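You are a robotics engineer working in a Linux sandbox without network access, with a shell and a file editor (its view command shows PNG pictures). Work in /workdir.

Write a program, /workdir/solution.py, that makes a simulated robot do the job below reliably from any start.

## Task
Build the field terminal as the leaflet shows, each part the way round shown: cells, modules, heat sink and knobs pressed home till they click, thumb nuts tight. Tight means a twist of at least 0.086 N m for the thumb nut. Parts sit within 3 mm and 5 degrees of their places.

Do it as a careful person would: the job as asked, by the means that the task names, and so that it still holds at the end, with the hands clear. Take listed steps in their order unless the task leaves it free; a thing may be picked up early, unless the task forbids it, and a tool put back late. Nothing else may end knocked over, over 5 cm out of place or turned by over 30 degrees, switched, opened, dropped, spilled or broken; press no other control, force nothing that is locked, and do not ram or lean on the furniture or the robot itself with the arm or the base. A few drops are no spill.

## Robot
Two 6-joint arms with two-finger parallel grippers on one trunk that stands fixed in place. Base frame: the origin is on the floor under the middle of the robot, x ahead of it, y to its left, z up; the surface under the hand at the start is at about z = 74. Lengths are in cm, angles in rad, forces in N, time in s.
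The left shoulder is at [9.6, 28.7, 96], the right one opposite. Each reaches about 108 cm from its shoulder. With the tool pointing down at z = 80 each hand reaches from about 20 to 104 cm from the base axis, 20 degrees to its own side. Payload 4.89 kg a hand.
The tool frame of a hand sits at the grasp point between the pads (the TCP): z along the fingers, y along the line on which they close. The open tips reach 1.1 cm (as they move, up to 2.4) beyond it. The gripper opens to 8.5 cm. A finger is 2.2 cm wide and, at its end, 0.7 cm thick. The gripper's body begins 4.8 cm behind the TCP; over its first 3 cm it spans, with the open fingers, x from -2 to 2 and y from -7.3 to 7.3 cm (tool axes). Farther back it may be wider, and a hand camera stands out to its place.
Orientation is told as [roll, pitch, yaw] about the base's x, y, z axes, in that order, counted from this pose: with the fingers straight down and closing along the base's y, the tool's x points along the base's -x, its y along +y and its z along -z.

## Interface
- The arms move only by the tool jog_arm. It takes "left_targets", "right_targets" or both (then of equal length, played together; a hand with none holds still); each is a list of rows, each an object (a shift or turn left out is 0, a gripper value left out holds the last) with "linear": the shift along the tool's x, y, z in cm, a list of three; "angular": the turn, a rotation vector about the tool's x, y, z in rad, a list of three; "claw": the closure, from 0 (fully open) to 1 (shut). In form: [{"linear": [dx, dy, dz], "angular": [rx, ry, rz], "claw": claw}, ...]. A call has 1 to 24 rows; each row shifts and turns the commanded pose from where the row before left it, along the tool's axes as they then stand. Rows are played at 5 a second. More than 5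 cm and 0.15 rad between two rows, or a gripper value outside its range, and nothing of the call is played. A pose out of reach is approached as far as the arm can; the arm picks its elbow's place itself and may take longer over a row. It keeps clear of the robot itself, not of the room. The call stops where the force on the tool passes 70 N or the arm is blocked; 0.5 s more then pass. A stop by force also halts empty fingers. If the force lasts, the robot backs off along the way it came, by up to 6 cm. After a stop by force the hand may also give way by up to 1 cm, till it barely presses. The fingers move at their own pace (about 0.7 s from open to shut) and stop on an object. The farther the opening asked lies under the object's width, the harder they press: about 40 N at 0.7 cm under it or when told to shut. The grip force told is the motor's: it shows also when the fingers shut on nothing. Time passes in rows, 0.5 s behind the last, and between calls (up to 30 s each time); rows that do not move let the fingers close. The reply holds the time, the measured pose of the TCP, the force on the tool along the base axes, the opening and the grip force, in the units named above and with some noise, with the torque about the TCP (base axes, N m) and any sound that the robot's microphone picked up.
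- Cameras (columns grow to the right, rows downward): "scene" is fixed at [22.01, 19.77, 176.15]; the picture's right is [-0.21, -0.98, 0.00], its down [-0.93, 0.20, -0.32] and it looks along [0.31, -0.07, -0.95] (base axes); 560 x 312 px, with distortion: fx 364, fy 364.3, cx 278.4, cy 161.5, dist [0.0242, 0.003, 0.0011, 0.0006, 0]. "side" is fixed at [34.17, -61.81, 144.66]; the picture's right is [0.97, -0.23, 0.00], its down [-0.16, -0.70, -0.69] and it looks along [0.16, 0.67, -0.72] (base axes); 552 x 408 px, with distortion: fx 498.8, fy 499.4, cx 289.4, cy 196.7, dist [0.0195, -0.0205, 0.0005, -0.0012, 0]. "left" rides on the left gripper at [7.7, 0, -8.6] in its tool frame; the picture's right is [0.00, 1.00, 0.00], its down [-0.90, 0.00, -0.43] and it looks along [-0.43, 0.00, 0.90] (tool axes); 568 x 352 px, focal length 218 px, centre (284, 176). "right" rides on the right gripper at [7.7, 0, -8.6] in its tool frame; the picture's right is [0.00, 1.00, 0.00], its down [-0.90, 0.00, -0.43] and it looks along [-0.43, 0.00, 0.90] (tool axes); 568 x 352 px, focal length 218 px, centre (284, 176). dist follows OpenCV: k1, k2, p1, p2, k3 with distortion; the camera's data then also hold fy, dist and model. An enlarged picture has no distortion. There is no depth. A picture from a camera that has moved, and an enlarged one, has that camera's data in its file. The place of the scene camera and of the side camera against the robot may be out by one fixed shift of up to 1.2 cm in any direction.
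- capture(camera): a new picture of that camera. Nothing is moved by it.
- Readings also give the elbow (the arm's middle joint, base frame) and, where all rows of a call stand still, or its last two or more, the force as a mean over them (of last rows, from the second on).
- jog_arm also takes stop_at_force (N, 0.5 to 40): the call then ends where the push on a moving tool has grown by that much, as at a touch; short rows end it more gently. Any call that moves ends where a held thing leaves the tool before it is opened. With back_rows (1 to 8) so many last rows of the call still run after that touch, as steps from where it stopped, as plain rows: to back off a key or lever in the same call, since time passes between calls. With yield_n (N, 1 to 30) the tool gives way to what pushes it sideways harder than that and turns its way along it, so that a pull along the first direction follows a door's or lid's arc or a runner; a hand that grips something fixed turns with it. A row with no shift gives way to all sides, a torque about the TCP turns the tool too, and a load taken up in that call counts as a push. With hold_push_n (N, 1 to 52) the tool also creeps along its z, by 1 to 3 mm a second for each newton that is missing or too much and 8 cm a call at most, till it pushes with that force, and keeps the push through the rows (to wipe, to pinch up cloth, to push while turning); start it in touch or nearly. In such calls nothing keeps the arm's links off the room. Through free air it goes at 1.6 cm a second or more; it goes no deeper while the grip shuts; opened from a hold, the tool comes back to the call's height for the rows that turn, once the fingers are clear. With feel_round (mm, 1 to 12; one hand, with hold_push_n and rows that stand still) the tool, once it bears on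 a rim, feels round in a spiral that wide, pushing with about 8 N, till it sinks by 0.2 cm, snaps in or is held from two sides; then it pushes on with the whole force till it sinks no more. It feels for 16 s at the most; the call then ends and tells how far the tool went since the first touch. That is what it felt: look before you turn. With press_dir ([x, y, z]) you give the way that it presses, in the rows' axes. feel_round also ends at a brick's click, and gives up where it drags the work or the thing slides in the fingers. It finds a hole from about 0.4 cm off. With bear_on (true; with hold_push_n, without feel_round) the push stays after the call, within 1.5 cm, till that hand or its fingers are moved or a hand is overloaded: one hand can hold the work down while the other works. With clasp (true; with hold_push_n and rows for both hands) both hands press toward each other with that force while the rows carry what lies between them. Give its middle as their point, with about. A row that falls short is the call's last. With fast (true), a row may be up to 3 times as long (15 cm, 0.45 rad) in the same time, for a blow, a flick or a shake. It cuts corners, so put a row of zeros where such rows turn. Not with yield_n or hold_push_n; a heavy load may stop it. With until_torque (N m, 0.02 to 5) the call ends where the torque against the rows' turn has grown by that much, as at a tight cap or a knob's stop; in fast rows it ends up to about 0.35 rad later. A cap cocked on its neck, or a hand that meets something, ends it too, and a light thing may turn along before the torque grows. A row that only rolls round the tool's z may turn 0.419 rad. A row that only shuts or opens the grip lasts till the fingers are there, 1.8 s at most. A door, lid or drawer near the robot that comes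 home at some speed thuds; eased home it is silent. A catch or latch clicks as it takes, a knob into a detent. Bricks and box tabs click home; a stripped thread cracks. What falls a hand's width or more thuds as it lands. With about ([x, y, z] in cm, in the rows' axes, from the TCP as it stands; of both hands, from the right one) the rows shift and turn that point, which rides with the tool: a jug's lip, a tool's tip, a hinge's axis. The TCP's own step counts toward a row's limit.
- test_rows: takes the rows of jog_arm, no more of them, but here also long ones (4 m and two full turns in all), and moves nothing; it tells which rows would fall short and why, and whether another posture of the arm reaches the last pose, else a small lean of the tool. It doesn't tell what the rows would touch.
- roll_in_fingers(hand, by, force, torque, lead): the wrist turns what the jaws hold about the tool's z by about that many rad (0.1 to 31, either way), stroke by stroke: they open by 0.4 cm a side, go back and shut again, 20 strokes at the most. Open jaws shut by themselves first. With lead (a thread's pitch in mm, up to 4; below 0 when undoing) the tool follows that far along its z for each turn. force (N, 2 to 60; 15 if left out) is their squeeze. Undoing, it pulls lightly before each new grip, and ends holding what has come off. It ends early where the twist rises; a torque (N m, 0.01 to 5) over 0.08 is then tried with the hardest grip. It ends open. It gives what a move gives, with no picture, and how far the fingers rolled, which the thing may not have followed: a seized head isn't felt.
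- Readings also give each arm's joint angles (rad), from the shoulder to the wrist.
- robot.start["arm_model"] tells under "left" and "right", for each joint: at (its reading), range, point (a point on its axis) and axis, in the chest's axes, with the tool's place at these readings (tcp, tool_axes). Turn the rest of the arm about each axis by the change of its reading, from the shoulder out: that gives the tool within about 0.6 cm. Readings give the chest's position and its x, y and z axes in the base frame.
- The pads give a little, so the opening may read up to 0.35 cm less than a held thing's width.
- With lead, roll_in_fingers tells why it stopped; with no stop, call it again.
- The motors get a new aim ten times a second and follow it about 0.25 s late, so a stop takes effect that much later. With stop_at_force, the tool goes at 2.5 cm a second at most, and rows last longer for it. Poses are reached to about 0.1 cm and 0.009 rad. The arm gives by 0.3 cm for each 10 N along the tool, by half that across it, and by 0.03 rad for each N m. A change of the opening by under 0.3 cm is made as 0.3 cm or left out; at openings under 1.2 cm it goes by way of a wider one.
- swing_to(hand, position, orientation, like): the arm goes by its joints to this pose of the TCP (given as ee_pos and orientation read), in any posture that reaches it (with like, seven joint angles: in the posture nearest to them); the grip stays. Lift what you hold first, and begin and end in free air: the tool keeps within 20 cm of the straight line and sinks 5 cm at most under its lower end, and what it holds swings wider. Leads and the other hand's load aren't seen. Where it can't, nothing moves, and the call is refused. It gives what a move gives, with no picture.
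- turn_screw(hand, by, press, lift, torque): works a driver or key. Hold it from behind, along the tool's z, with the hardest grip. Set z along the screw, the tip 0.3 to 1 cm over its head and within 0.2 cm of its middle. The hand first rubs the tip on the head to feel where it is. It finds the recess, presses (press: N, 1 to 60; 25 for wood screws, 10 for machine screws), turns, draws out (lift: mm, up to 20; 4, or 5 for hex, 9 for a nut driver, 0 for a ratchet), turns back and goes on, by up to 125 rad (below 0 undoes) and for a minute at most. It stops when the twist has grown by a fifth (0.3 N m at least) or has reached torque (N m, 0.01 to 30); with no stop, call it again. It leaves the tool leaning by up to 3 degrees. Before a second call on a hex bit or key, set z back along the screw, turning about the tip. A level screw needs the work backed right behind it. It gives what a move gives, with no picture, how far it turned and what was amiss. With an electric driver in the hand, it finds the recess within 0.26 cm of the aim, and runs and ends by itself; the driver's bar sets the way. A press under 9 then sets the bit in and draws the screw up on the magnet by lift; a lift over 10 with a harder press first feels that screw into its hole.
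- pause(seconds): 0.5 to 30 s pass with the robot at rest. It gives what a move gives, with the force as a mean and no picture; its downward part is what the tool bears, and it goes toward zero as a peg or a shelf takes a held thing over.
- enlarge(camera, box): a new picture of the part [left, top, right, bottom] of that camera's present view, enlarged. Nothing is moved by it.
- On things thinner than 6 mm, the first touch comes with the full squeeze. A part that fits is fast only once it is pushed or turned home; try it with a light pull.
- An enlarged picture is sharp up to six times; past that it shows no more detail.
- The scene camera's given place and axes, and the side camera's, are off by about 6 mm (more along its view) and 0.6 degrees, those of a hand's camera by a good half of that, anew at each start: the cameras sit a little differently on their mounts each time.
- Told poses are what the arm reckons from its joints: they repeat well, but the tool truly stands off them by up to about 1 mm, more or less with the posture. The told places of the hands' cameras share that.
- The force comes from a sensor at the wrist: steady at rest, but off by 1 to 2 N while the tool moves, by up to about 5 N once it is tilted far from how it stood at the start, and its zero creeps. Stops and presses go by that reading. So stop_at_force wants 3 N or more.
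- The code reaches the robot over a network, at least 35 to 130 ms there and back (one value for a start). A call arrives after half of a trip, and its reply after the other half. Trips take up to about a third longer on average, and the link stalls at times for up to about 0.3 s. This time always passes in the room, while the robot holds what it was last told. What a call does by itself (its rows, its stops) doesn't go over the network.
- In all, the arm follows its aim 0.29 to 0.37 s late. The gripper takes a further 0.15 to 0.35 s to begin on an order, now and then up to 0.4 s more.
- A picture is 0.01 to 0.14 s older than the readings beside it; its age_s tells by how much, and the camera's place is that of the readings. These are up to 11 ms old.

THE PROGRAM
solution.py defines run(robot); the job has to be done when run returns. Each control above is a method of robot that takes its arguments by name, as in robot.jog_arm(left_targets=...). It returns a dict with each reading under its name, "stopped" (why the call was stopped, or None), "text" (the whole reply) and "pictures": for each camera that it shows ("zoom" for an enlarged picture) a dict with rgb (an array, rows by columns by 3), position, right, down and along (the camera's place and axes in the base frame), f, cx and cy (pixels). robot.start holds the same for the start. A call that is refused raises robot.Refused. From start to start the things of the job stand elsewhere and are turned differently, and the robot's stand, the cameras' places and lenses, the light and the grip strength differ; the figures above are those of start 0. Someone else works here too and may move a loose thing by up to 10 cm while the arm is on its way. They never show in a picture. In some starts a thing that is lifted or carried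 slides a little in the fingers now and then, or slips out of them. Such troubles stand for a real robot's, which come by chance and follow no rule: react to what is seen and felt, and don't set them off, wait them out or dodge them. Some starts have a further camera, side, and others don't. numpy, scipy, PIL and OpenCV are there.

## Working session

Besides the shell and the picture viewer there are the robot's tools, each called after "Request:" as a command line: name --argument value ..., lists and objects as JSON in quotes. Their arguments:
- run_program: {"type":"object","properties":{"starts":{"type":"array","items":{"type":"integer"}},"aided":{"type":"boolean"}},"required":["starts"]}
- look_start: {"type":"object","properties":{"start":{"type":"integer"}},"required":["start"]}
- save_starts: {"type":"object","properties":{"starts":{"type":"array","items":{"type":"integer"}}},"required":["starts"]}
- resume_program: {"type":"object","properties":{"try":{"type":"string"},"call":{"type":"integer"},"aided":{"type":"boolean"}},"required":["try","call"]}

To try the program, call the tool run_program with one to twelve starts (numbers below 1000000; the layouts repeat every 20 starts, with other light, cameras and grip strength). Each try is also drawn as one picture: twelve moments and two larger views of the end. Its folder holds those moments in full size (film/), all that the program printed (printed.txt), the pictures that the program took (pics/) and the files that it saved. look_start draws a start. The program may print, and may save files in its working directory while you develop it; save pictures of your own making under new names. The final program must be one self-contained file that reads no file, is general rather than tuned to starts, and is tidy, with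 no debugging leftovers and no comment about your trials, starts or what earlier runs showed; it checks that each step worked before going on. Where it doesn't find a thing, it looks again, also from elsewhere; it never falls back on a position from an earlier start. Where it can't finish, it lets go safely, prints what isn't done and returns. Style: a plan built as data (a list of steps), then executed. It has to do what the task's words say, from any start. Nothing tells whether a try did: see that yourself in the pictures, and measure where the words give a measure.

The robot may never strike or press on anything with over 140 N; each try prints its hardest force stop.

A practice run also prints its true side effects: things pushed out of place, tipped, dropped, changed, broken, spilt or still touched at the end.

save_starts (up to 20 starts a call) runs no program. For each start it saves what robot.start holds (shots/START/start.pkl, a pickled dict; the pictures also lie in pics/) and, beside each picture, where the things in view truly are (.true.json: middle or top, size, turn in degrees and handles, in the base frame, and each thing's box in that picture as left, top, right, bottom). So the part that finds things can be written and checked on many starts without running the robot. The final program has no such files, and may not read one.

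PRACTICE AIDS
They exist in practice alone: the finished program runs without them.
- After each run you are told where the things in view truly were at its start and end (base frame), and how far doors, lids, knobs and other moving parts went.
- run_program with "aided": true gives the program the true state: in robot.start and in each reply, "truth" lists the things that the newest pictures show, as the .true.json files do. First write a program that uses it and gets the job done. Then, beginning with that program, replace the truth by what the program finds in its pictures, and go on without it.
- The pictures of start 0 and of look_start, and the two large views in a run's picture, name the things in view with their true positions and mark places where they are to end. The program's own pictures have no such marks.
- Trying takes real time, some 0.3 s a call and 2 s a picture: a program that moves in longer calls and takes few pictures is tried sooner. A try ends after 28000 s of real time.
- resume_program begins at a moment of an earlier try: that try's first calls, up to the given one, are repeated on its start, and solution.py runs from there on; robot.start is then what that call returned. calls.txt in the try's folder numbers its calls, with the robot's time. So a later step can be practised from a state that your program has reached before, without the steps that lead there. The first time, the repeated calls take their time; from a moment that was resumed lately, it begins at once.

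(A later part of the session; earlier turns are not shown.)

```bash
cd /workdir && sed -n 420,900p solution.py
```

```text
        distance = np.linalg.norm(sides[:len(points)], axis=1)
        change = colour[1] - colour[0]
        keep = (owner[0] == 0) & (np.abs(far[0] - distance) < 0.6) & (far[1] > distance - 0.05)
        contrast = np.linalg.norm(change, axis=1)
        unsigned = faint & (contrast <= 30) & (owner[1] != 0)
        keep &= (contrast > 30) | unsigned
        self.view, self.points, self.along, self.across = view, points[keep], along[keep], across[keep]
        self.change, self.unsigned = unit(change[keep]), (shiny.any(0) | unsigned)[keep]

    def lay(self, to_camera):
        """Pixels, unit normals in the picture and pixels per cm."""
        points = apply(to_camera, self.points)
        pixels = self.view.pixels(points)
        along = unit(self.view.pixels(apply(to_camera, self.points + 0.01 * self.along)) - pixels)
        normals = np.c_[-along[:, 1], along[:, 0]]
        across = self.view.pixels(apply(to_camera, self.points + 0.01 * self.across)) - pixels
        return pixels, normals * np.sign((normals * across).sum(1))[:, None], self.view.f / points[:, 2]

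    def strength(self, steps):
        """How well steps of colour (edges along the first axis) suit the edges."""
        signed = np.einsum('nkc,nc->nk', steps, self.change)
        return np.where(self.unsigned[:, None], np.linalg.norm(steps, axis=-1), signed)

    def search(self, to_camera, reach):
        """Looks across each edge, up to `reach` cm, for the step of colour that suits it."""
        pixels, self.normals, self.scale = self.lay(to_camera)
        stride = np.maximum(reach * self.scale / 12, 0.25)
        offsets = stride[:, None] * np.arange(-14, 15)
        line = pixels[:, None] + offsets[..., None] * self.normals[:, None]
        side = self.normals[:, None, ::-1] * (1, -1) * np.maximum(stride, 1.0)[:, None, None]
        blur = max(0.5, 0.7 * np.median(stride))
        profile = sum(self.view.sample(line + k * side, blur) for k in (-1, 0, 1)) / 3
        steps = (profile[:, 2:] - profile[:, :-2]) * np.maximum(1.0 / stride, 1.0)[:, None, None]
        strength = self.strength(steps)
        inner = strength[:, 1:-1]
        peaks = (inner >= strength[:, :-2]) & (inner > strength[:, 2:]) & (inner > 6)
        merit = peaks * np.sqrt(np.maximum(inner, 0)) * np.exp(-0.5 * (np.arange(-12, 13) / 8) ** 2)
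        best, rows = merit.argmax(1), np.arange(len(pixels))
        a, b, c = (strength[rows, best + k] for k in range(3))
        offset = (best - 12 + 0.5 * (a - c) / np.minimum(a - 2 * b + c, -1e-6)) * stride
        self.found = pixels + offset[:, None] * self.normals
        self.weight = peaks.any(1) * np.clip(b / 30, 0, 1) * self.view.inside(self.found, 2)

    def misses(self, to_camera):
        pixels = self.view.pixels(apply(to_camera, self.points))
        return ((pixels - self.found) * self.normals).sum(1) / self.scale


def solve(groups, place, x, prior, spread, reaches):
    """Adjusts the parameters x till the edges lie on those of the pictures. `place(x, view)` gives the
    shape's pose before the camera. Returns x and the share of the edges that were met. Blur and gloss
    make a thing look a little fatter or thinner, which is allowed for by one more parameter."""
    groups = [g for g in groups if len(g.points)]
    if not groups:
        return x, 0.0
    x, prior, spread = np.r_[x, 0], np.r_[prior, 0], np.r_[spread, 0.015]

    def misses(x):
        return np.concatenate([g.misses(place(x[:-1], g.view)) for g in groups]) + x[-1]

    for reach in reaches:
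        for g in groups:
            g.search(place(x[:-1], g.view), reach)
        weight = np.concatenate([g.weight for g in groups])
        noise = np.hypot(0.4 / np.concatenate([g.scale for g in groups]), 0.012)
        base = misses(x)
        slopes = np.array([misses(x + step) - base for step in 1e-4 * np.eye(len(x))]).T / 1e-4
        step = np.zeros(len(x))
        for width in np.linspace(0.8, 0.25, 6) * reach:
            miss = base + slopes @ step
            trust = weight / (1 + (miss / np.maximum(width, 1.5 * noise)) ** 2) ** 2 / (3 * noise) ** 2
            normal = slopes.T @ (slopes * trust[:, None]) + np.diag(spread ** -2.0)
            step -= np.linalg.solve(normal, slopes.T @ (trust * miss) + (x + step - prior) / spread ** 2)
        x = x + step
    return x[:-1], float(np.mean((weight > 0.2) / (1 + (misses(x) / (2 * noise + 0.02)) ** 4)))


def fit(views, solids, pose, spread, rounds, spacing, around=(), faint=False):
    """The pose near the given one at which the solids suit the views, and the share of edges met.
    `spread` tells how far it may be off: along and about its own axes, through its middle."""
    middle = shift(*np.mean([solid.middle for solid in solids], axis=0))
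    x = np.zeros(6)

    def placed(x):
        return pose @ middle @ twist(x) @ inv(middle)

    for reaches in rounds:
        groups = [Edges(view, solids, placed(x), spacing, around, faint) for view in views]
        x, share = solve(groups, lambda x, view: inv(view.pose) @ placed(x), x, np.zeros(6),
                         np.maximum(spread, 1e-4), reaches)
    return placed(x), share


# ----------------------------------------------------------------------------
# Finding things by their colours
# ----------------------------------------------------------------------------

def tones(rgb):
    """Redness, yellowness and the log of the brightness."""
    r, g, b = np.moveaxis(np.asarray(rgb, np.float32), -1, 0)
    total = r + g + b + 60
    return np.stack([(r - g) / total, (g - b) / total, np.log(total)], -1)


def balanced(view):
    """The picture's tones, with the light and the colour cast set by the bare bench."""
    if view.tones is None:
        image = cv2.GaussianBlur(view.rgb.astype(np.float32), (0, 0), 0.8)
        raw = tones(image)
        smooth = np.abs(raw[..., 2] - cv2.blur(raw[..., 2], (9, 9))) < 0.015
        plain = smooth & (np.abs(raw[..., :2]).max(-1) < 0.06)
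        if plain.sum() < 500:
            plain = np.ones_like(plain)
        plain &= raw[..., 2] > np.percentile(raw[..., 2][plain], 90) - 0.35
        view.tones = tones(image * BENCH / np.median(image[plain], axis=0))
    return view.tones


def bare(shades):
    """Whether balanced tones may be those of the bench."""
    return (np.hypot(shades[..., 0], shades[..., 1]) < 0.035) & (shades[..., 2] > 5.9)


def resemblance(seen, expected, shiny, glare):
    """1 where the tones seen may be the expected ones in another light, down to 0."""
    vivid, hue = np.hypot(*expected[:, :2].T), unit(expected[:, :2] + 1e-6)
    red, yellow, light = np.moveaxis(seen, -1, 0)
    along, across = red * hue[:, 0] + yellow * hue[:, 1], yellow * hue[:, 0] - red * hue[:, 1]
    pale = along - np.clip(along, (0.55 - 0.5 * glare) * vivid, 1.4 * vivid)
    miss = (pale / (0.025 + 0.1 * vivid)) ** 2 + (across / (0.03 + 0.25 * vivid)) ** 2
    lighter = light - expected[:, 2]
    leeway = np.where(shiny, 0.7, np.where(vivid > 0.1, 0.6, 0.35)) + glare * (lighter > 0)
    return np.exp(-0.5 * (miss + (lighter / leeway) ** 2))


def blobs(view, hue):
    """Middles (pixels) and areas (square cm on the bench) of the patches of one hue."""
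    image = balanced(view)
    red, yellow, light = np.moveaxis(image, -1, 0)
    if hue == 'any':
        ground = cv2.medianBlur((light * 35).clip(0, 255).astype(np.uint8), 81) / 35
        mask = (np.hypot(red, yellow) > 0.04) | (np.abs(light - ground + 0.06) > 0.22)
    else:
        mask = {'warm': (yellow > 0.045) & (red + yellow > 0.08) & (red > -0.15 * yellow),
                'blue': red + yellow < -0.12,
                'red': (red > 0.11) & (yellow < 0.045),
                'dark': (light < 5.75) & (np.abs(red) < 0.04) & (np.abs(yellow) < 0.04)}[hue]
    mask = mask.astype(np.uint8)
    if hue != 'dark':
        mask = cv2.morphologyEx(mask, cv2.MORPH_CLOSE, np.ones((5, 5), np.uint8))
    found = []
    for contour in cv2.findContours(mask, cv2.RETR_LIST, cv2.CHAIN_APPROX_SIMPLE)[0]:
        if len(contour) >= 4:
            hull = cv2.convexHull(contour)[:, 0].astype(float)
            flat = view.at_height(hull, TABLE + 1)[:, :2].astype(np.float32)
            found.append((np.array(cv2.minAreaRect(contour)[0]), cv2.contourArea(flat)))
    return found


PROBES = 32


class Look:
    """What a shape looks like from above, as coloured probe points on it and in a ring round it.
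    It looks the same after a turn by `period`, which is 0 for a round one."""

    def __init__(self, solids, period, glare):
        corners = np.vstack([solid.corners for solid in solids])
        low, high = corners.min(0), corners.max(0)
        self.glare, self.radius = glare, np.linalg.norm(corners[:, :2], axis=1).max()
        self.bounds = np.array(list(product(*zip(low, high))))
        self.step = min(0.6, 0.15 * self.radius + 0.05)
        self.swing = min(0.26, 0.8 / self.radius) if period else 0.0
        self.yaws = np.arange(0, period, self.swing) if period else np.zeros(1)
        pitch = 0.07 if self.radius < 4 else 0.11
        x, y = np.meshgrid(np.arange(low[0] - 1.2, high[0] + 1.2, pitch), np.arange(low[1] - 1.2, high[1] + 1.2, pitch))
        origin = np.array([0.0, 0.0, 500.0])
        rays = unit(np.c_[x.ravel(), y.ravel(), np.full(x.size, high[2])] - origin)
        far, colour, shiny, owner = cast([(solids, np.eye(4))], origin, rays)
        gap = cv2.distanceTransform((owner < 0).reshape(x.shape).astype(np.uint8), cv2.DIST_L2, 3).ravel() * pitch
        points = origin + rays * np.where(owner < 0, 500 - high[2] / 2, far)[:, None]
        used = (owner == 0) | (np.abs(gap - 0.8) < 0.2)
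        groups = np.unique(colour.round(), axis=0, return_inverse=True)[1].ravel()
        members = [np.flatnonzero((groups == group) & used) for group in range(groups.max() + 1)]
        members = [m for m in members if len(m) > 0.01 * (owner == 0).sum()]
        chosen = np.concatenate([np.random.default_rng(0).choice(m, PROBES, replace=len(m) < PROBES) for m in members])
        self.weights = np.array([len(m) ** 0.25 for m in members])
        self.weights /= self.weights.sum()
        soft = cv2.GaussianBlur(colour.reshape(*x.shape, 3), (0, 0), 0.08 / pitch).reshape(-1, 3)
        self.points, self.tones, self.ring = points[chosen], tones(soft[chosen]), owner[chosen] < 0
        self.inward = np.flatnonzero(~self.ring)[cKDTree(self.points[~self.ring]).query(self.points[self.ring])[1]]
        self.shiny = shiny[chosen]

    def likeness(self, view, places, anywhere=False):
        """For each place (x, y, yaw, height): 1 where the picture shows just these colours, down to 0.
        The ring has to show the bare bench or, for a thing that may lie anywhere, any other colour."""
        x, y, yaw, lift = (places[:, k, None] for k in range(4))
        u, v, w = self.points.T
        pixels = view.project(np.stack([x + u * np.cos(yaw) - v * np.sin(yaw), y + u * np.sin(yaw) + v * np.cos(yaw),
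                                        TABLE + lift + w], -1))
        seen = lookup(balanced(view), pixels)
        alike = resemblance(seen, self.tones, self.shiny, self.glare)
        if anywhere:
            contrast = (seen[:, self.ring] - seen[:, self.inward]) / (0.04, 0.04, 0.25)
            alike[:, self.ring] = 1 - np.exp(-0.5 * (contrast ** 2).sum(-1))
        alike = np.where(view.shown(pixels), alike, 0.3).reshape(len(places), -1, PROBES).mean(2)
        return np.exp(np.log(0.95 * alike + 0.05) @ self.weights)

    def scores(self, views, places, anywhere=False):
        parts = np.array_split(places, len(places) // 1000 + 1)
        return np.hstack([[self.likeness(view, part, anywhere) for view in views] for part in parts]).mean(0)

    def search(self, views, places, anywhere=False):
        """The likeness of the best of these places, improved in ever finer steps, and that place."""
        around = np.array(list(product((0, -1, 1), (0, -1, 1), (0, -1, 1), (0, -1, 1) if anywhere else (0,))))
        results = []
        for best in places[np.argsort(-self.scores(views, places, anywhere))[:1 if anywhere else 3]]:
            for share in (0.7, 0.7, 0.4, 0.4, 0.2, 0.2):
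                tried = best + share * around * (self.step, self.step, self.swing, 0.5)
                scores = self.scores(views, tried, anywhere)
                best = tried[scores.argmax()]
            results.append((scores.max(), best))
        return max(results, key=lambda result: result[0])


def spread_places(middle, reach, step, yaws, lift=0.0, anchor=(0.0, 0.0)):
    """Places (x, y, yaw, height) that put the anchor of a shape on a grid round the middle."""
    grid = np.arange(-round(reach / step), round(reach / step) + 1) * step
    x, y, yaw = (a.ravel() for a in np.meshgrid(middle[0] + grid, middle[1] + grid, yaws))
    return np.c_[x - anchor[0] * np.cos(yaw) + anchor[1] * np.sin(yaw),
                 y - anchor[0] * np.sin(yaw) - anchor[1] * np.cos(yaw), yaw, np.full(len(x), lift)]


def peaks(scores, places, apart, count):
    """Indices of the best places that lie some way apart."""
    scores, found = np.array(scores, float), []
    while len(found) < count and scores.max(initial=0) > 0:
        found.append(scores.argmax())
        scores[np.linalg.norm(places[:, :2] - places[found[-1], :2], axis=1) < apart] = 0
    return found


@dataclass(eq=False)
class Spot:
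    """A place where a thing seems to lie. At a `sure` one it lies upright, as things do before they are handled;
    one that is `astray` only tells where it was last seen."""
    kind: 'Kind'
    pose: np.ndarray
    score: float
    sure: bool = False
    astray: bool = False

    @property
    def middle(self):
        return apply(self.pose, self.kind.middle)


class Kind:
    """A sort of thing. Its `marks` are patches of colour to find it by: hue, least and greatest area, the patch's
    place on it and how far off that may seem. After a fall it may have tipped over by `tumbles` quarter turns.
    Where its edges repeat, a `plain` shape stands in for it till its place is nearly known."""

    def __init__(self, name, solids, period, marks, tumbles=(), lift=0.0, glare=0.0, plain=None):
        self.name, self.solids, self.period, self.marks, self.lift = name, solids, period, marks, lift
        self.look, self.tumbles, self.plain = Look(solids, period, glare), tumbles, plain or solids
        self.middle, self.large = self.look.bounds.mean(0), self.look.radius > 5
        self.vertices = np.vstack([solid.corners for solid in solids])
        self.stances = [(np.eye(4), self.look)]
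        for tumble in tumbles:
            for spin in np.arange(0, period, TURN / 4) if period and tumble == 1 else [0.0]:
                stance = inv(self.ground(tumble, spin))
                lying = [solid.moved(stance) for solid in solids]
                self.stances.append((stance, Look(lying, TURN if tumble == 1 else period, glare)))

    def ground(self, tumble, spin):
        """The frame, in the thing's own, of what it rests on when it has tipped over so far in this direction."""
        pose = shift(z=self.middle[2]) @ turn(z=spin) @ turn(y=tumble * TURN / 4)
        return pose @ shift(z=apply(inv(pose), self.vertices)[:, 2].min())

    def corners(self, pose, pad=0.0):
        return apply(pose, self.look.bounds + pad * np.sign(self.look.bounds - self.middle))

    def tinted(self, shades):
        """How well each of these tones suits one of this kind's colours."""
        palette = np.unique([(*solid.colour, solid.shiny) for solid in self.solids if solid.colour[0] >= 0], axis=0)
        return resemblance(shades[..., None, :], tones(palette[:, :3]), palette[:, 3], self.look.glare).max(-1)

    def sightings(self, stations, hidden=lambda view, point: False):
        """Where sets of neighbouring views seem to show this kind upright on the bench, the likeliest first."""
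        look, scores, places = self.look, [], []
        for views, (hue, least, most, anchor, reach) in product(stations, self.marks):
            for pixel, area in blobs(views[0], hue):
                seed = views[0].at_height([pixel], TABLE + self.lift + anchor[2])[0]
                if least <= area <= most and not hidden(views[0], seed):
                    around = spread_places(seed, reach, look.step, look.yaws, self.lift, anchor)
                    places.append(look.search(views[:1], around)[1])
                    scores.append(look.scores(views, places[-1][None])[0])
        best = peaks(scores, np.array(places), max(1.4, 0.6 * look.radius), 12)
        return [Spot(self, on_table(*places[i]), scores[i]) for i in best]

    def strays(self, views, site, reach):
        """Where views from several sides seem to show this kind lying anyhow, on anything, near the site."""
        found = []
        for stance, look in self.stances:
            places = np.vstack([spread_places(site, reach, 1.4 * look.step, look.yaws, lift) for lift in (0.5, 3.5)])
            spots = []
            for view in views:
                eye = view.pose[:3, 3]
                for i in peaks(look.scores([view], places, True), places, max(1.0, 0.4 * look.radius), 2):
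                    x, y, yaw, lift = look.search([view], places[i:i + 1], True)[1]
                    lifts = np.arange(0, 5.6, 0.3)
                    nearer = (lifts - lift) / (eye[2] - TABLE - self.middle[2] - lift)
                    ray = np.c_[x + nearer * (eye[0] - x), y + nearer * (eye[1] - y), yaw + 0 * lifts, lifts]
                    score, place = look.search(views, ray, True)
                    spots.append(Spot(self, on_table(*place) @ stance, score))
            middles = np.array([spot.middle for spot in spots])
            found += [spots[i] for i in peaks([spot.score for spot in spots], middles, 0.5, 2)]
        return sorted(found, key=lambda spot: -spot.score)


class Change:
    """How much has appeared, in the colours and on the scale of a part, since a picture was taken from the same place.
    What is pictured has since been carried by `moved`. Whatever lies at a `vacated` spot counts as new,
    and nothing within the outline of the `masked` points does."""

    def __init__(self, kind, before, now, moved, vacated, masked=()):
        self.view, self.level = now, TABLE + 1.5
        pixels = np.stack(np.meshgrid(*map(np.arange, now.size)), -1)
        points = now.at_height(pixels.reshape(-1, 2), self.level).reshape(*pixels.shape[:2], 3)
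        earlier = before.project(apply(inv(moved), points))
        old, new = tones(before.sample(earlier, 1.0)), tones(now.sample(pixels, 1.0))
        old += np.median(new - old, axis=(0, 1))
        near = np.ones((5, 5), np.uint8)
        beyond = np.max([np.maximum(a - cv2.dilate(b, near), cv2.erode(b, near) - a)
                         for a, b in ((old, new), (new, old))], axis=0)
        changed = np.clip(np.linalg.norm(beyond.clip(0) / (0.025, 0.025, 0.1), axis=-1) - 0.4, 0, 1)
        for spot in vacated:
            changed[box_gap(points * (1, 1, 0), raised(spot.pose, -spot.pose[2, 3]), spot.kind.look.bounds) < 0.6] = 1
        changed *= now.shown(pixels) & before.shown(earlier) & ~bare(balanced(now))
        changed = (changed * np.clip(2 * kind.tinted(balanced(now)) - 0.4, 0, 1)).astype(np.float32)
        if len(masked):
            cv2.fillConvexPoly(changed, cv2.convexHull(now.project(masked).astype(np.int32)), 0)
        side = np.sqrt(np.ptp(kind.look.bounds, axis=0)[:2].prod()) * now.f / (now.pose[2, 3] - self.level)
        self.amount = cv2.GaussianBlur(changed, (0, 0), 0.35 * side)
        self.points, self.apart = points, kind.look.radius + 1.5

    def at(self, point):
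        return float(lookup(self.amount, self.view.project(point[None]))[0, 0])

    def sites(self):
        """The points of the bench round which most has changed."""
        crests = (self.amount > 0.1) & (self.amount == cv2.dilate(self.amount, np.ones((9, 9), np.uint8)))
        return self.points[crests][peaks(self.amount[crests], self.points[crests], self.apart, 5)]


CASE = Kind('case', case_shape(), TURN,
            [('red', 0.15, 4, (3.5, -3.1, 1.7), 0.6), ('warm', 0.2, 1.2, (2.8, 6.7, 0.6), 0.6)])
CELL = Kind('cell', cell_shape(), TURN, [('blue', 4, 18, (-0.55, 0, 0.9), 0.6)])
PROCESSOR = Kind('processor module', processor_shape(), TURN,
                 [('red', 4, 20, (0, 0, 0.5), 0.9), ('any', 8, 26, (0, 0, 0.5), 0.5)], [1, 2], glare=0.5)
RADIO = Kind('radio module', radio_shape(), TURN,
             [('warm', 0.3, 2.5, (0, 1.12, 0.8), 0.3), ('any', 3, 16, (0, 0, 0.5), 0.7)], [1, 2], glare=0.3)
SINK = Kind('heat sink', sink_shape(), TURN / 4, [('warm', 2.5, 15, (0, 0, 0.7), 0.3)], [1, 2],
            plain=[box(0, 0, 2.6, 2.6, 0, 1.12, COPPER, shiny=True, foot=True)])
SPEAKER = Kind('speaker', speaker_shape(), 0,
               [('dark', 3, 12, (0, 0, 0.7), 0.5), ('any', 4, 14, (0, 0, 0.7), 0.5)], [1, 2])
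DISPLAY = Kind('display', display_shape(), TURN / 2,
               [('dark', 20, 75, (0, 0, 0.8), 1.8), ('any', 45, 90, (0, 0, 0.8), 0.6)])
KEYBOARD = Kind('keyboard', keyboard_shape(), TURN, [('warm', 2.5, 9, (0, -1.65, 1.0), 0.6)])
PLATE = Kind('face plate', plate_shape(), TURN, [('warm', 1.2, 6, (0, -8.13, 0.65), 0.6)], lift=1.2)
KNOB = Kind('knob', knob_shape(), 0, [('dark', 1.5, 7, (0, 0, 0.7), 0.4), ('any', 2, 8, (0, 0, 0.7), 0.4)], [1, 2])
NUT = Kind('thumb nut', nut_shape(), 0, [('warm', 1.0, 5, (0, 0, 0.6), 0.4), ('any', 1, 6, (0, 0, 0.6), 0.4)], [1, 2])


# ----------------------------------------------------------------------------
# What stands on the bench: heights from pictures taken at different places
# ----------------------------------------------------------------------------

def tall_points(views):
    """Points well above the bench on whose height the views agree."""
    heights = np.arange(TABLE, TABLE + 26, 0.4)
    patch = 1.6 * np.stack(np.meshgrid(np.arange(-2, 3), np.arange(-2, 3)), -1).reshape(-1, 2)
    greys = [np.log(cv2.GaussianBlur(view.rgb.astype(np.float32), (0, 0), 1.0).mean(2) + 20) for view in views]

    def pattern(grey, pixels):
        values = lookup(grey, pixels)[..., 0]
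        values = values - values.mean(-1, keepdims=True)
        return values / np.sqrt((values ** 2).sum(-1, keepdims=True) + 0.002)

    found = []
    for view, grey in zip(views, greys):
        slope = np.hypot(*np.gradient(grey))
        rows, columns = np.nonzero((slope > 0.012) & (slope == cv2.dilate(slope, np.ones((7, 7), np.uint8))))
        pixels = np.c_[columns, rows][view.inside(np.c_[columns, rows], 4)]
        pixels = pixels[view.shown(pixels)]
        if not len(pixels):
            continue
        own = pattern(grey, pixels[:, None] + patch)
        rays = view.rays((pixels[:, None] + patch).reshape(-1, 2)).reshape(len(pixels), 1, -1, 3)
        steps = rays / np.minimum(rays[..., 2:], -1e-3) * (heights - view.pose[2, 3])[:, None, None]
        points = (view.pose[:3, 3] + steps).astype(np.float32)
        middles = points[:, :, len(patch) // 2]
        total, count = np.zeros(middles.shape[:2]), np.zeros(middles.shape[:2])
        for other, other_grey in zip(views, greys):
            if other is not view:
                seen = other.shown(other.project(middles))
                if seen.any():
                    match = (pattern(other_grey, other.project(points[seen])) * own[np.nonzero(seen)[0]]).sum(-1)
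                    total[seen] += np.maximum(match, 0)
                    count += seen
        score = total / 2
        best = score.argmax(1)
        rival = np.where(np.abs(heights - heights[best, None]) > 2.5, score, 0).max(1)
        judged = count[:, 0] > 0
        sure = judged & (score.max(1) > 0.8) & (score.max(1) > rival + 0.1) & (heights[best] > TABLE + 2.5)
        found.append(middles[sure, best[sure]])
    found = np.vstack(found) if found else np.zeros((0, 3))
    return found[cKDTree(found).query_ball_point(found, 2.0, return_length=True) >= 4]


def leaflet_points(points):
    """The whole of the leaflets on which some of these points lie. They lean back, so their tops go unseen."""
    uphill = np.array([0.5, 0.0, 0.866])
    feet = points - uphill * (points[:, 2:] - TABLE) / uphill[2]
    squeezed = feet[:, :2] / (0.8, 5.0)
    heights = [points[near, 2] for near in cKDTree(squeezed).query_ball_point(squeezed, 1.0)]
    on_board = np.array([len(z) >= 20 and len(np.unique(z // 0.8)) >= 7 and np.ptp(np.percentile(z, (25, 75))) > 2
                         for z in heights], bool)
    steps = [length * uphill + (0, side, 0) for length in np.arange(0, 33, 0.5) for side in (-0.5, 0.5)]
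    return (feet[on_board, None] + np.array(steps)).reshape(-1, 3)


def hand_balls(opening):
    """The gripper, its camera and the wrist as balls (x, y, z, radius) in the tool frame."""
    tip, y = tip_reach(opening), opening / 2
    elbow = -6.2 - 0.3 * opening
    finger = [(x, y + 0.35, tip - 0.35, 0.35) for x in (-0.8, 0, 0.8)]
    finger += [(x, y + 0.63, tip - height, 0.63) for x in (-0.5, 0.5) for height in (1.15, 2.1)]
    finger += [(0, y + 0.9, tip - 3.1, 1.15), (0, y + 1.9, tip - 4.8, 1.4), (0, y / 2 + 1, -5, 2.0),
               (0, y / 2 + 4.2, (tip - 5 + elbow) / 2, 1.0), (0, 5.6 + 0.1 * y, elbow, 1.1)]
    body = [(0, 0, -9, 3.4), (0, 0, -13, 3.9), (7.7, 0, -10.5, 2.4), (4.5, 0, -12, 2.2), (-3.8, 0, -10.7, 2.1),
            (0, 0, -18, 4.3), (0, 0, -25, 5.5)]
    return np.array(finger + [(x, -y, z, r) for x, y, z, r in finger] + body)


class Skyline:
    """How far a point is from the columns under the tall points."""
    CORNER, CELL, COUNT = np.array([10.0, -80.0, TABLE]), 0.7, (160, 230, 56)

    def __init__(self, points):
        tops = np.full(self.COUNT[:2], -1)
        cells = np.round((points - self.CORNER) / self.CELL).astype(int)
        cells = cells[((cells >= 0) & (cells < self.COUNT)).all(1)]
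        np.maximum.at(tops, (cells[:, 0], cells[:, 1]), cells[:, 2])
        tops = ndimage.grey_closing(tops, size=7)
        tops[0, 0] = 0
        free = np.arange(self.COUNT[2]) > tops[..., None]
        self.gaps = self.CELL * ndimage.distance_transform_edt(free).astype(np.float32)

    def gap(self, points):
        cells = np.moveaxis((points - self.CORNER) / self.CELL, -1, 0)
        return ndimage.map_coordinates(self.gaps, cells, order=1, mode='nearest')


def box_gap(points, pose, bounds):
    local = apply(inv(pose), points)
    return np.linalg.norm(np.maximum(np.maximum(bounds.min(0) - local, local - bounds.max(0)), 0), axis=-1)


# ----------------------------------------------------------------------------
# The hands
# ----------------------------------------------------------------------------

CAMERA = np.array([7.7, 0.0, -8.6])
CAMERA_TILT = 0.445
FULL_OPEN = 8.5
GIVE = 0.047


class Trouble(Exception):
    """Something did not go as planned, and may be tried again."""
```

```bash
cd /workdir && sed -n 900,1400p solution.py
```

```text
    """Something did not go as planned, and may be tried again."""


class Stuck(Exception):
    """The work can't go on."""


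def tool_at(x, y, z, yaw=0.0, pitch=0.0):
    return shift(x, y, z) @ turn(z=yaw) @ turn(y=pitch) @ DOWN


def camera_at(x, y, z, yaw=0.0, pitch=0.0):
    return tool_at(x, y, z, yaw, pitch) @ shift(*-CAMERA)


class Hand:
    def __init__(self, robot, side, sounds):
        self.robot, self.side, self.sounds = robot, side, sounds
        self.sign = 1 if side == 'left' else -1
        self.base = apply(shift(*robot.start['chest position']), robot.start['arm_model'][side]['point'][0])
        self.rest = tool_at(40, self.sign * 52, 106)
        self.mount = np.eye(4)
        self.load, self.bumped = None, False
        self.read(robot.start)
        self.aim = self.pose

    def call(self, control, **arguments):
        try:
            return getattr(self.robot, control)(**arguments)
        except self.robot.Refused as refusal:
            raise Trouble(f'{control} was refused: {refusal}') from refusal

    def read(self, reply):
        self.pose = shift(*reply[self.side + '_ee_pos'])
        self.pose[:3, :3] = Rotation.from_euler('xyz', reply[self.side + '_orientation']).as_matrix() @ DOWN[:3, :3]
        self.force = np.array(reply[self.side + '_ft_force'])
        self.opening = reply[self.side + '_grip_width']
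        self.squeeze = reply[self.side + '_gripper_force']
        self.stopped = reply['stopped']
        if reply.get('heard'):
            self.sounds.append(str(reply['heard']))

    def wrist_middle(self, place):
        """The yaw at which the last joint stands in the middle of its range."""
        out = (place - self.base)[:2]
        return np.arctan2(out[1], out[0]) + self.sign * np.arcsin(13.3 / max(np.linalg.norm(out), 14.0))

    def yaw_of(self, pose):
        middle = self.wrist_middle(pose[:3, 3])
        return middle + wrap(heading(pose @ DOWN) - middle)

    def wrist_spare(self, pose):
        return 3.05 - abs(self.yaw_of(pose) - self.wrist_middle(pose[:3, 3]))

    def reaches(self, pose):
        wrist = apply(pose, (0, 0, -24.2)) - self.base
        out = np.sqrt(max(wrist[0] ** 2 + wrist[1] ** 2 - 13.3 ** 2, 0))
        return out > 18 and np.hypot(out - 9.5, wrist[2]) < 81 and self.wrist_spare(pose) > 0

    def play(self, poses, opening=None, rest=1, **options):
        """Plays one row for each pose and then `rest` still ones. False if the call was stopped."""
        poses = list(poses) + [poses[-1] if len(poses) else self.aim] * rest
        for first in range(0, len(poses), 24):
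            rows, path = [], [self.aim] + poses[first:first + 24]
            for before, after in zip(path, path[1:]):
                step = inv(before) @ after
                rows.append({'linear': step[:3, 3].round(5).tolist(), 'angular': rotvec(step).round(6).tolist()})
            if opening is not None:
                rows[0]['claw'] = float(np.clip(1 - opening / FULL_OPEN, 0, 1))
            self.read(self.call('jog_arm', **{self.side + '_targets': rows}, **options))
            self.aim = path[-1]
            if self.stopped:
                self.settle(0.0)
                return False
        return True

    def settle(self, slack=0.2):
        """Takes the measured pose for the commanded one where the two have come apart."""
        self.aim = self.aim.copy()
        if np.linalg.norm((self.aim - self.pose)[:3, 3]) > slack:
            self.aim[:3, 3] = self.pose[:3, 3]
        if np.linalg.norm(rotvec(self.aim @ inv(self.pose))) > 0.015:
            self.aim[:3, :3] = self.pose[:3, :3]

    def line(self, start, goal, stride=4.5):
        """Poses along a straight, eased move; the wrist turns the way that its range allows."""
        yaws = np.array([self.yaw_of(start), self.yaw_of(goal)])
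        leans = np.array([rotvec(turn(z=-yaw) @ pose @ DOWN) for yaw, pose in zip(yaws, (start, goal))])
        swing = abs(yaws[1] - yaws[0]) + np.linalg.norm(leans[1] - leans[0])
        count = int(np.ceil(max(np.linalg.norm(goal[:3, 3] - start[:3, 3]) / stride, swing / 0.145, 1e-3)))
        pace = np.r_[0.3, 0.7, np.ones(count - 1), 0.7, 0.3] if count > 2 else np.ones(count)
        return [shift(*(start[:3, 3] + s * (goal[:3, 3] - start[:3, 3]))) @ turn(z=yaws[0] + s * (yaws[1] - yaws[0]))
                @ turn(*(leans[0] + s * (leans[1] - leans[0]))) @ DOWN for s in np.cumsum(pace) / pace.sum()]

    def move(self, *goals, opening=None, stride=4.5, rest=2, **options):
        poses, start = [], self.aim
        for goal in goals:
            poses += self.line(start, goal, stride)
            start = goal
        if not self.play(poses, opening, rest, **options):
            self.bumped = self.bumped or 'left the tool' not in self.stopped
            raise Trouble(f'the {self.side} arm was stopped: {self.stopped}')
        if rest >= 2:
            self.settle()

    def feel(self, goal, force=8, stride=0.5, rest=0):
        """Moves gently towards the goal. False if something was touched on the way."""
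        return self.play(self.line(self.aim, goal, stride), rest=rest, stop_at_force=force)

    def push(self, force):
        """Presses down. The commanded pose is left deeper than the hand, by what the arm gives for each newton."""
        if self.play([], rest=6, hold_push_n=force, press_dir=(-self.aim[2, :3]).round(4).tolist()):
            self.aim = raised(self.aim, (self.pose - self.aim)[2, 3] - GIVE * max(self.force[2], 0))

    def ease(self):
        """Takes nearly all of the push off."""
        self.play([raised(self.aim, 0.85 * max((self.pose - self.aim)[2, 3], 0))])

    def fingers(self, opening):
        self.play([], opening, rest=4)

    def holding(self):
        return self.load is not None and self.squeeze > 8 and -0.45 < self.opening - self.load.grip.width < 0.18

    def part(self):
        """Where the held part is."""
        return self.pose @ self.load.pose

    def clutter(self):
        return [(gripper_shape(self.opening), self.pose)]

    def look(self, points=None, margin=12):
        """A picture of this hand's camera, enlarged to show these points."""
        if points is None:
            return View(self.call('capture', camera=self.side)['pictures'][self.side], self.mount, self.clutter())
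        lens = self.pose @ shift(*CAMERA) @ turn(y=-CAMERA_TILT) @ turn(z=np.pi / 2) @ self.mount
        local = apply(inv(lens), points)
        pixels = (284, 176) + 218.2 * local[:, :2] / np.maximum(local[:, 2:], 1.0)
        return self.look_at_box(*(pixels.min(0) - margin), *(pixels.max(0) + margin))

    def look_at_box(self, left, top, right, bottom):
        width = np.clip(max(right - left, (bottom - top) * 568 / 352), 95, 568)
        size = np.array([width, width * 352 / 568])
        corner = np.clip(np.array([left + right, top + bottom]) / 2 - size / 2, 0, (568, 352) - size)
        area = [int(round(v)) for v in (*corner, *(corner + size))]
        picture = self.call('enlarge', camera=self.side, box=area)['pictures']['zoom']
        return View(picture, self.mount, self.clutter())


# ----------------------------------------------------------------------------
# The plan
# ----------------------------------------------------------------------------

@dataclass(frozen=True)
class Grip:
    """A way to hold a part: the tool's turn about the part's z, the part's width between the pads, the height of
    the fingertips over what it rests on, the tool's lean about the closing line and its shift across that line.
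    With a grip that `fits`, the part can be put into the case; the others only serve to move it."""
    kind: Kind
    turn: float
    width: float
    tip: float
    fits: bool = True
    offset: float = 0.0
    tumble: int = 0
    lean: float = 0.0
    less: float = 0.0
    aside: float = 0.0

    def ground(self):
        return shift(y=self.offset) @ self.kind.ground(self.tumble, self.turn)

    def pose(self, above=0.0):
        """The tool in the part's frame."""
        corner = shift(x=self.aside - 0.7 * np.sign(self.lean), z=above + self.tip + 1.1 * abs(np.sin(self.lean)))
        return self.ground() @ corner @ turn(y=self.lean) @ shift(z=tip_reach(self.width)) @ DOWN

    def resembles(self, other):
        return abs(wrap(self.turn - other.turn)) < 0.4 and (self.tumble, self.lean) == (other.tumble, other.lean)

    def variants(self, spot):
        """This grip for a part that lies so, maybe tipped over: with the tool leaning, less deep, or off the middle."""
        shifts = [0.0] if spot.sure else np.array([0, -1, 1]) * np.clip(0.4 * self.kind.look.radius, 0.6, 1.2)
        for tumble in (0, -1, 1, 2) if self.kind.tumbles else (0,):
            if tilt(spot.pose @ replace(self, tumble=tumble).ground()) < 0.97:
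                leans = (0, -0.25, 0.25, -0.5, 0.5) + ((-0.85, 0.85) if tumble else ())
                for lean, less, aside in product(leans, (0, 0.3), shifts):
                    yield replace(self, tumble=tumble, lean=lean, less=less, aside=aside,
                                  tip=less + (0.2 if tumble else self.tip),
                                  fits=self.fits and not (tumble or lean or aside))


def grips(kind, first, count, *more, **named):
    return [Grip(kind, first + k * TURN / count, *more, **named) for k in range(count)]


GRIPS = [*grips(RADIO, TURN / 4, 2, 2.4, 0.17), *grips(RADIO, 0, 2, 3.2, 0.17, fits=False),
         *grips(PROCESSOR, 0, 2, 3.2, 0.17), *grips(PROCESSOR, TURN / 4, 2, 4.2, 0.17, fits=False),
         *grips(CELL, 0, 2, 1.82, 0.38), *grips(CELL, TURN / 4, 2, 6.5, 0.4, fits=False),
         *grips(SPEAKER, 0, 24, 2.6, 0.66),
         *grips(SINK, 0, 4, 2.6, 0.4),
         *grips(DISPLAY, 0, 2, 5.4, 0.2),
         *grips(KEYBOARD, 0, 2, 5.4, 0.2),
         *grips(PLATE, 0, 2, 3.7, -0.1, offset=0.085),
         *grips(KNOB, 0, 24, 1.8, 0.3),
         *grips(NUT, 0, 24, 1.57, 0.33)]


@dataclass(frozen=True)
class Step:
    """One part to fit. Its underside ends at `seat` in the case's frame, and meets its guides `entry` above
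    that; `inside` above the seat it counts as in them. It is then laid down, clicked home or screwed tight.
    Where the fingertips would meet the parts below, it is let go at `hang` above the seat."""
    name: str
    kind: Kind
    seat: tuple
    entry: float
    inside: float
    finish: str
    turns: tuple = (0.0,)
    roll: float = 0.0
    pin: float = 0.0
    hang: float = 0.0


ANY_TURN = tuple(np.arange(12) * TURN / 12)
PLAN = [Step('radio module', RADIO, (2.8, 4.8, FLOOR), 0.42, 0.4, 'click'),
        Step('processor module', PROCESSOR, (-2.3, 4.8, FLOOR), 0.42, 0.4, 'click'),
        Step('front cell', CELL, (0, -6.2, 0.66), 1.27, 0.85, 'click', roll=-0.3),
        Step('back cell', CELL, (0, -3.1, 0.66), 1.27, 0.85, 'click', roll=-0.2),
        Step('speaker', SPEAKER, (0, 0.3, FLOOR), 0.5, 0.25, 'lay', (TURN / 4, -TURN / 4)),
        Step('heat sink', SINK, (-2.0, 4.8, FLOOR + 0.72), 0.3, 0.55, 'click', tuple(np.arange(4) * TURN / 4)),
        Step('display', DISPLAY, (0, 4.1, 2.65), 0.5, 0.22, 'lay', (0, TURN / 2)),
        Step('keyboard', KEYBOARD, (0, -4.1, 2.65), 0.5, 0.22, 'lay'),
        Step('face plate', PLATE, (0, 0, RIM + 0.05), 1.6, 0.7, 'lay', hang=0.4)]
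PLAN += [Step(f'knob {n}', KNOB, (x, y, 4.25), SHAFT_TOP - 4.25, 0.45, 'click', ANY_TURN, pin=0.6)
         for n, (x, y) in enumerate(SHAFTS, 1)]
PLAN += [Step(f'thumb nut {n}', NUT, (x, y, 4.2), STUD_TOP - 4.2, 0.6, 'screw', ANY_TURN, pin=0.5)
         for n, (x, y) in enumerate(STUDS, 1)]


# ----------------------------------------------------------------------------
# What is known of the bench, and free ways across it
# ----------------------------------------------------------------------------

CONFIRMED, URGENT = 2.0, 3.0


@dataclass(eq=False)
class Load:
    """A part between the fingers, its pose in the tool frame, and how often it may yet be tried in this grip."""
    kind: Kind
    grip: Grip
    pose: np.ndarray
    tries: int


@dataclass(eq=False)
class Record:
    """A view to compare later ones with, and where the hand was for it. One of the case has that one's pose."""
    hand: Hand
    tool: np.ndarray
    view: View
    case: np.ndarray = None

    def remoteness(self, point):
        middle = self.view.at_height([self.view.size / 2], TABLE)[0]
        return np.linalg.norm((point - middle)[:2]) - (8 if self.case is not None else 0)


class Bench:
    def __init__(self):
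        self.case, self.built, self.done = None, list(CASE.solids), []
        self.spots, self.vacated, self.records, self.touched = [], [], [], set()
        self.skyline = Skyline(np.zeros((0, 3)))

    def wanted(self):
        return Counter(step.kind for step in PLAN if step not in self.done)

    def add(self, step):
        self.done.append(step)
        self.built += [solid.moved(shift(*step.seat)) for solid in step.kind.solids]

    def scene(self):
        return [(self.built, self.case)]

    def candidates(self, kind):
        return sorted((spot for spot in self.spots if spot.kind is kind), key=lambda spot: -spot.score)

    def loose(self):
        """The spots that most likely hold the parts still to be fitted."""
        return [spot for kind, count in self.wanted().items() for spot in self.candidates(kind)[:count]]

    def enter(self, spot):
        self.spots = [s for s in self.spots if s.kind is not spot.kind or distance(s.pose, spot.pose) > 1.4] + [spot]
        return spot

    def known(self, spot):
        """Whether this is a part that is fitted already, or another one that lies where it always did."""
        poses = [self.case @ shift(*step.seat) for step in self.done if step.kind is spot.kind]
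        poses += [other.pose for other in self.loose() if other.sure and other.kind is spot.kind]
        return any(np.linalg.norm(apply(pose, spot.kind.middle) - spot.middle) < 1.2 for pose in poses)

    def lose(self, kind, pose):
        """Notes that a part has to be looked for, round this pose."""
        self.enter(Spot(kind, pose, URGENT, astray=True))

    def take_away(self, spot):
        self.spots.remove(spot)
        if spot.sure:
            self.vacated.append(spot)

    def hidden(self, view, point):
        """Whether the case or something tall stands between the camera and this point."""
        ray = point + np.arange(0, 26, 0.4)[:, None] * unit(view.pose[:3, 3] - point)
        return self.skyline.gap(ray).min() < 0.2 or box_gap(ray, self.case, CASE.look.bounds * (1, 1, 0.7)).min() == 0

    def take_stock(self, stations):
        """Finds the tall things and the loose parts in the views of a survey."""
        tall = np.vstack([tall_points(views) for views in stations])
        tall = tall[(box_gap(tall, self.case, CASE.look.bounds) > 2) & (tall[:, 2] > TABLE + 3.2)]
        self.skyline = Skyline(np.vstack([tall, leaflet_points(tall)]))
        seen = [spot for kind in self.wanted() for spot in kind.sightings(stations, self.hidden) if spot.score > 0.45]
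        for spot in seen:
            rivals = [other.score for other in seen if other.kind is not spot.kind
                      and box_gap(spot.pose[:3, 3], other.pose, other.kind.look.bounds) < 0.3 + other.kind.lift]
            score = spot.score - 2 * (max([spot.score] + rivals) - spot.score)
            if score > 0.45:
                self.spots.append(replace(spot, score=score, sure=score > 0.78))

    def clearance(self, poses, opening, load=None, ignore=None, case=None):
        """The least gap between the hand, at these poses, and the things on the bench.
        The case counts as a closed box unless its solids are given."""
        balls = hand_balls(opening)
        if load:
            balls = np.vstack([balls, np.c_[load.kind.corners(load.pose), np.zeros(8)]])
        points = np.array([apply(pose, balls[:, :3]) for pose in poses])
        gaps = [self.skyline.gap(points)]
        gaps += [box_gap(points, s.pose, s.kind.look.bounds) + 0.2 for s in self.loose() if s.sure and s is not ignore]
        if case:
            gaps.append(case.gap(apply(inv(self.case), points)))
        elif self.case is not None:
            gaps.append(box_gap(points, self.case, CASE.look.bounds * (1, 1, 1.1)) + 0.2)
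        return float((np.min(gaps, axis=0) - balls[:, 3]).min())

    def route(self, hand, goal):
        """The least gap on the way to the goal, and waypoints as low and as direct as the things in between allow."""
        start, routes = hand.aim, []
        ends = min(self.clearance([pose], hand.opening, hand.load) for pose in (start, goal))
        for rise, out, back in sorted(product((0, 4, 9, 15, 22), (0, 6, 13), (0, 6, 13)), key=sum):
            height = min(start[2, 3], goal[2, 3]) + rise
            first, last = (raised(pose, max(height - pose[2, 3], 0)) for pose in (start, goal))
            points = [first, shift(x=-out) @ first, shift(x=-back) @ last, last, goal]
            points = [b for a, b in zip([start] + points, points) if not np.allclose(a, b)] or [goal]
            poses = [pose for a, b in zip([start] + points, points) for pose in hand.line(a, b, 2.0)]
            if all(hand.reaches(pose) for pose in points[:-1]):
                routes.append((self.clearance(poses, hand.opening, hand.load), points))
                if routes[-1][0] > min(2.0, ends - 0.1):
                    break
        return max(routes, key=lambda route: route[0], default=(0, [goal]))

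    def free(self, points):
        """Whether the survey showed nothing but the bench at these points."""
        votes = np.zeros(len(points))
        for view in (record.view for record in self.records):
            pixels = view.project(points)
            votes += view.shown(pixels) * np.where(bare(lookup(balanced(view), pixels)), 1, -1)
        return votes > 0

    def open_place(self, kind, hand):
        """A point of the bench, close to the hand, with room for this part and the fingers, where it hasn't lain."""
        x, y = np.meshgrid(np.arange(36, 76, 1.5), hand.sign * np.arange(-10, 41, 1.5))
        points = np.c_[x.ravel(), y.ravel(), np.full(x.size, TABLE)]
        spots = self.loose() + [spot for spot in self.vacated if spot.kind is kind]
        gaps = [box_gap(points, spot.pose, spot.kind.look.bounds) for spot in spots]
        gaps.append(box_gap(points, self.case, CASE.look.bounds) - 3)
        room = np.minimum(np.min(gaps, axis=0) - kind.look.radius, self.skyline.gap(points) - 7)
        around = spread_places((0, 0), kind.look.radius + 1.5, 0.7, [0])[:, :3]
        order = np.argsort(np.linalg.norm(points[:, :2] - hand.pose[:2, 3], axis=1) - 15 * np.minimum(room, 4))
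        return next((points[i] for i in order if self.free(points[i] + around).all()), points[order[0]])


# ----------------------------------------------------------------------------
# The work
# ----------------------------------------------------------------------------

STATIONS = [(38, -28), (58, -28), (78, -28), (78, 5), (58, 5), (38, 5), (38, 38), (58, 38), (78, 38)]
OVERVIEW = (114, 0, 454, 211)
CARRY = TABLE + 6.5
COARSE, FINE = ((0.6, 0.4), (0.25, 0.15, 0.1, 0.06)), ((0.3, 0.2), (0.15, 0.1, 0.06))
SIDEWAYS = np.vstack([np.eye(2), -np.eye(2)])
NUDGES = np.array([(0, 0), (-0.7, 0), (1, 0), (0, 1), (0, -1), (-2, 0), (2, 0), (0, 2), (0, -2)])
TIGHT = 0.15


def freedom(kind, slide, sink, tip, spin):
    """How far a part's pose may be off, without the turns that leave its look the same."""
    return np.array([slide, slide, sink, 0 if kind is CELL else tip, tip, spin if kind.period else 0])


def best_fit(fits):
    return max(fits, key=lambda result: result[1])


class Job:
    def __init__(self, robot):
        self.bench, self.sounds, self.tried = Bench(), [], []
        self.hands = self.left, self.right = Hand(robot, 'left', self.sounds), Hand(robot, 'right', self.sounds)
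        self.hand = self.right

    # Getting about

    def go(self, goal, opening=None):
        """Travels to the goal: gently with a load, and by feel where there is little room."""
        hand = self.hand
        gap, points = self.bench.route(hand, goal)
        guard = {'stop_at_force': 15} if gap < 0.6 or hand.bumped else {}
        hand.move(*points, opening=opening, stride=2.2 if hand.load else 4.5, **guard)

    def use(self, hand):
        if hand is not self.hand:
            self.go(self.hand.rest)
            self.hand = hand

    def lift(self):
        """Straight up, till the fingers and their load are above the case."""
        hand = self.hand
        lowest = apply(hand.aim, list(product((-1.1, 1.1), (0,), (2.6,))))[:, 2].min()
        if hand.load:
            lowest = min(lowest, hand.load.kind.corners(hand.aim @ hand.load.pose)[:, 2].min())
        if lowest < CARRY - 0.1:
            hand.move(raised(hand.aim, CARRY - lowest), stride=1.5)

    def hover(self, x, y, dx, dy):
        """Takes the camera high above the bench, this far aside of a place that it is to see."""
        pitch = 0.06 - np.arctan2(max(x - 69, 0), 42)
        self.go(camera_at(max(min(x, 69) + dx, 33), y + dy, TABLE + 42, 0, pitch))

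    def lookout(self, tool, opening):
        """A pose over the given one from which the camera looks down on the part."""
        poses = [raised(tool @ shift(x=-aside), rise) for aside in (6, 3, 0) for rise in (9, 12, 15)]
        poses = [pose for pose in poses if self.hand.reaches(pose)] or [raised(tool, 8)]
        return max(poses, key=lambda pose: min(self.bench.clearance([pose], opening), 1.5))

    # Looking

    def prepare(self):
        bench = self.bench
        self.left.move(self.left.rest)
        for _ in range(2):
            stations, bench.records = self.photograph()
            for sighting in CASE.sightings(stations)[:2]:
                bench.case = sighting.pose
                if self.calibrate(self.left) and self.calibrate(self.right):
                    bench.take_stock(stations)
                    return
        raise Stuck('the case is not to be seen')

    def record(self, case=None):
        return Record(self.hand, self.hand.aim, self.hand.look_at_box(*OVERVIEW), case)

    def photograph(self):
        """Three neighbouring views of each part of the bench, and a record of the first."""
        stations = []
        for x, y in STATIONS:
            self.use(self.left if y > 20 else self.right)
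            stations.append([])
            for dx, dy in ((0, 0), (-4, 2), (-2, -3.4)):
                self.hover(x, y, dx, dy)
                stations[-1].append(self.record())
        return [[record.view for record in records] for records in stations], [records[0] for records in stations]

    def record_case(self):
        """Pictures the case as it is now, so that anything that falls into it will stand out."""
        bench = self.bench
        self.go(camera_at(*bench.case[:2, 3], TABLE + 30, 0, 0.06))
        bench.records = [record for record in bench.records if record.case is None] + [self.record(bench.case)]

    def calibrate(self, hand):
        """Finds how the hand's camera sits on its mount, from views all round the case."""
        bench = self.bench
        self.use(hand)
        for _ in range(2):
            views = []
            middle = bench.case[:3, 3] + (0, 0, 2)
            for yaw, pitch in ((-2.36, 0), (-0.79, 0), (-0.79, -0.45), (0.79, -0.45), (0.79, 0), (2.36, 0)):
                yaw, slant = yaw + hand.wrist_middle(middle), 0.15 - pitch
                sight = np.array([np.cos(yaw) * np.sin(slant), np.sin(yaw) * np.sin(slant), -np.cos(slant)])
                self.go(camera_at(*(middle - 23 * sight), yaw, pitch))
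                views.append(hand.look(CASE.corners(bench.case, 0.5), 0))
            x = start = np.r_[np.zeros(6), bench.case[:2, 3], heading(bench.case)]
            spread = np.array([0.5] * 3 + [0.01] * 3 + [2, 2, 0.2])
            for reaches in ((1.2, 0.8, 0.5), (0.3, 0.2, 0.1, 0.06)):
                groups = [Edges(view, CASE.solids, on_table(*x[6:]), 0.3) for view in views]
                x, share = solve(groups, lambda x, view: inv(view.told @ twist(x[:6])) @ on_table(*x[6:]),
                                 x, start, spread, reaches)
                hand.mount[:] = twist(x[:6])
            if share > 0.72:
                bench.case = on_table(*x[6:])
                return True
            hand.mount[:] = np.eye(4)
```

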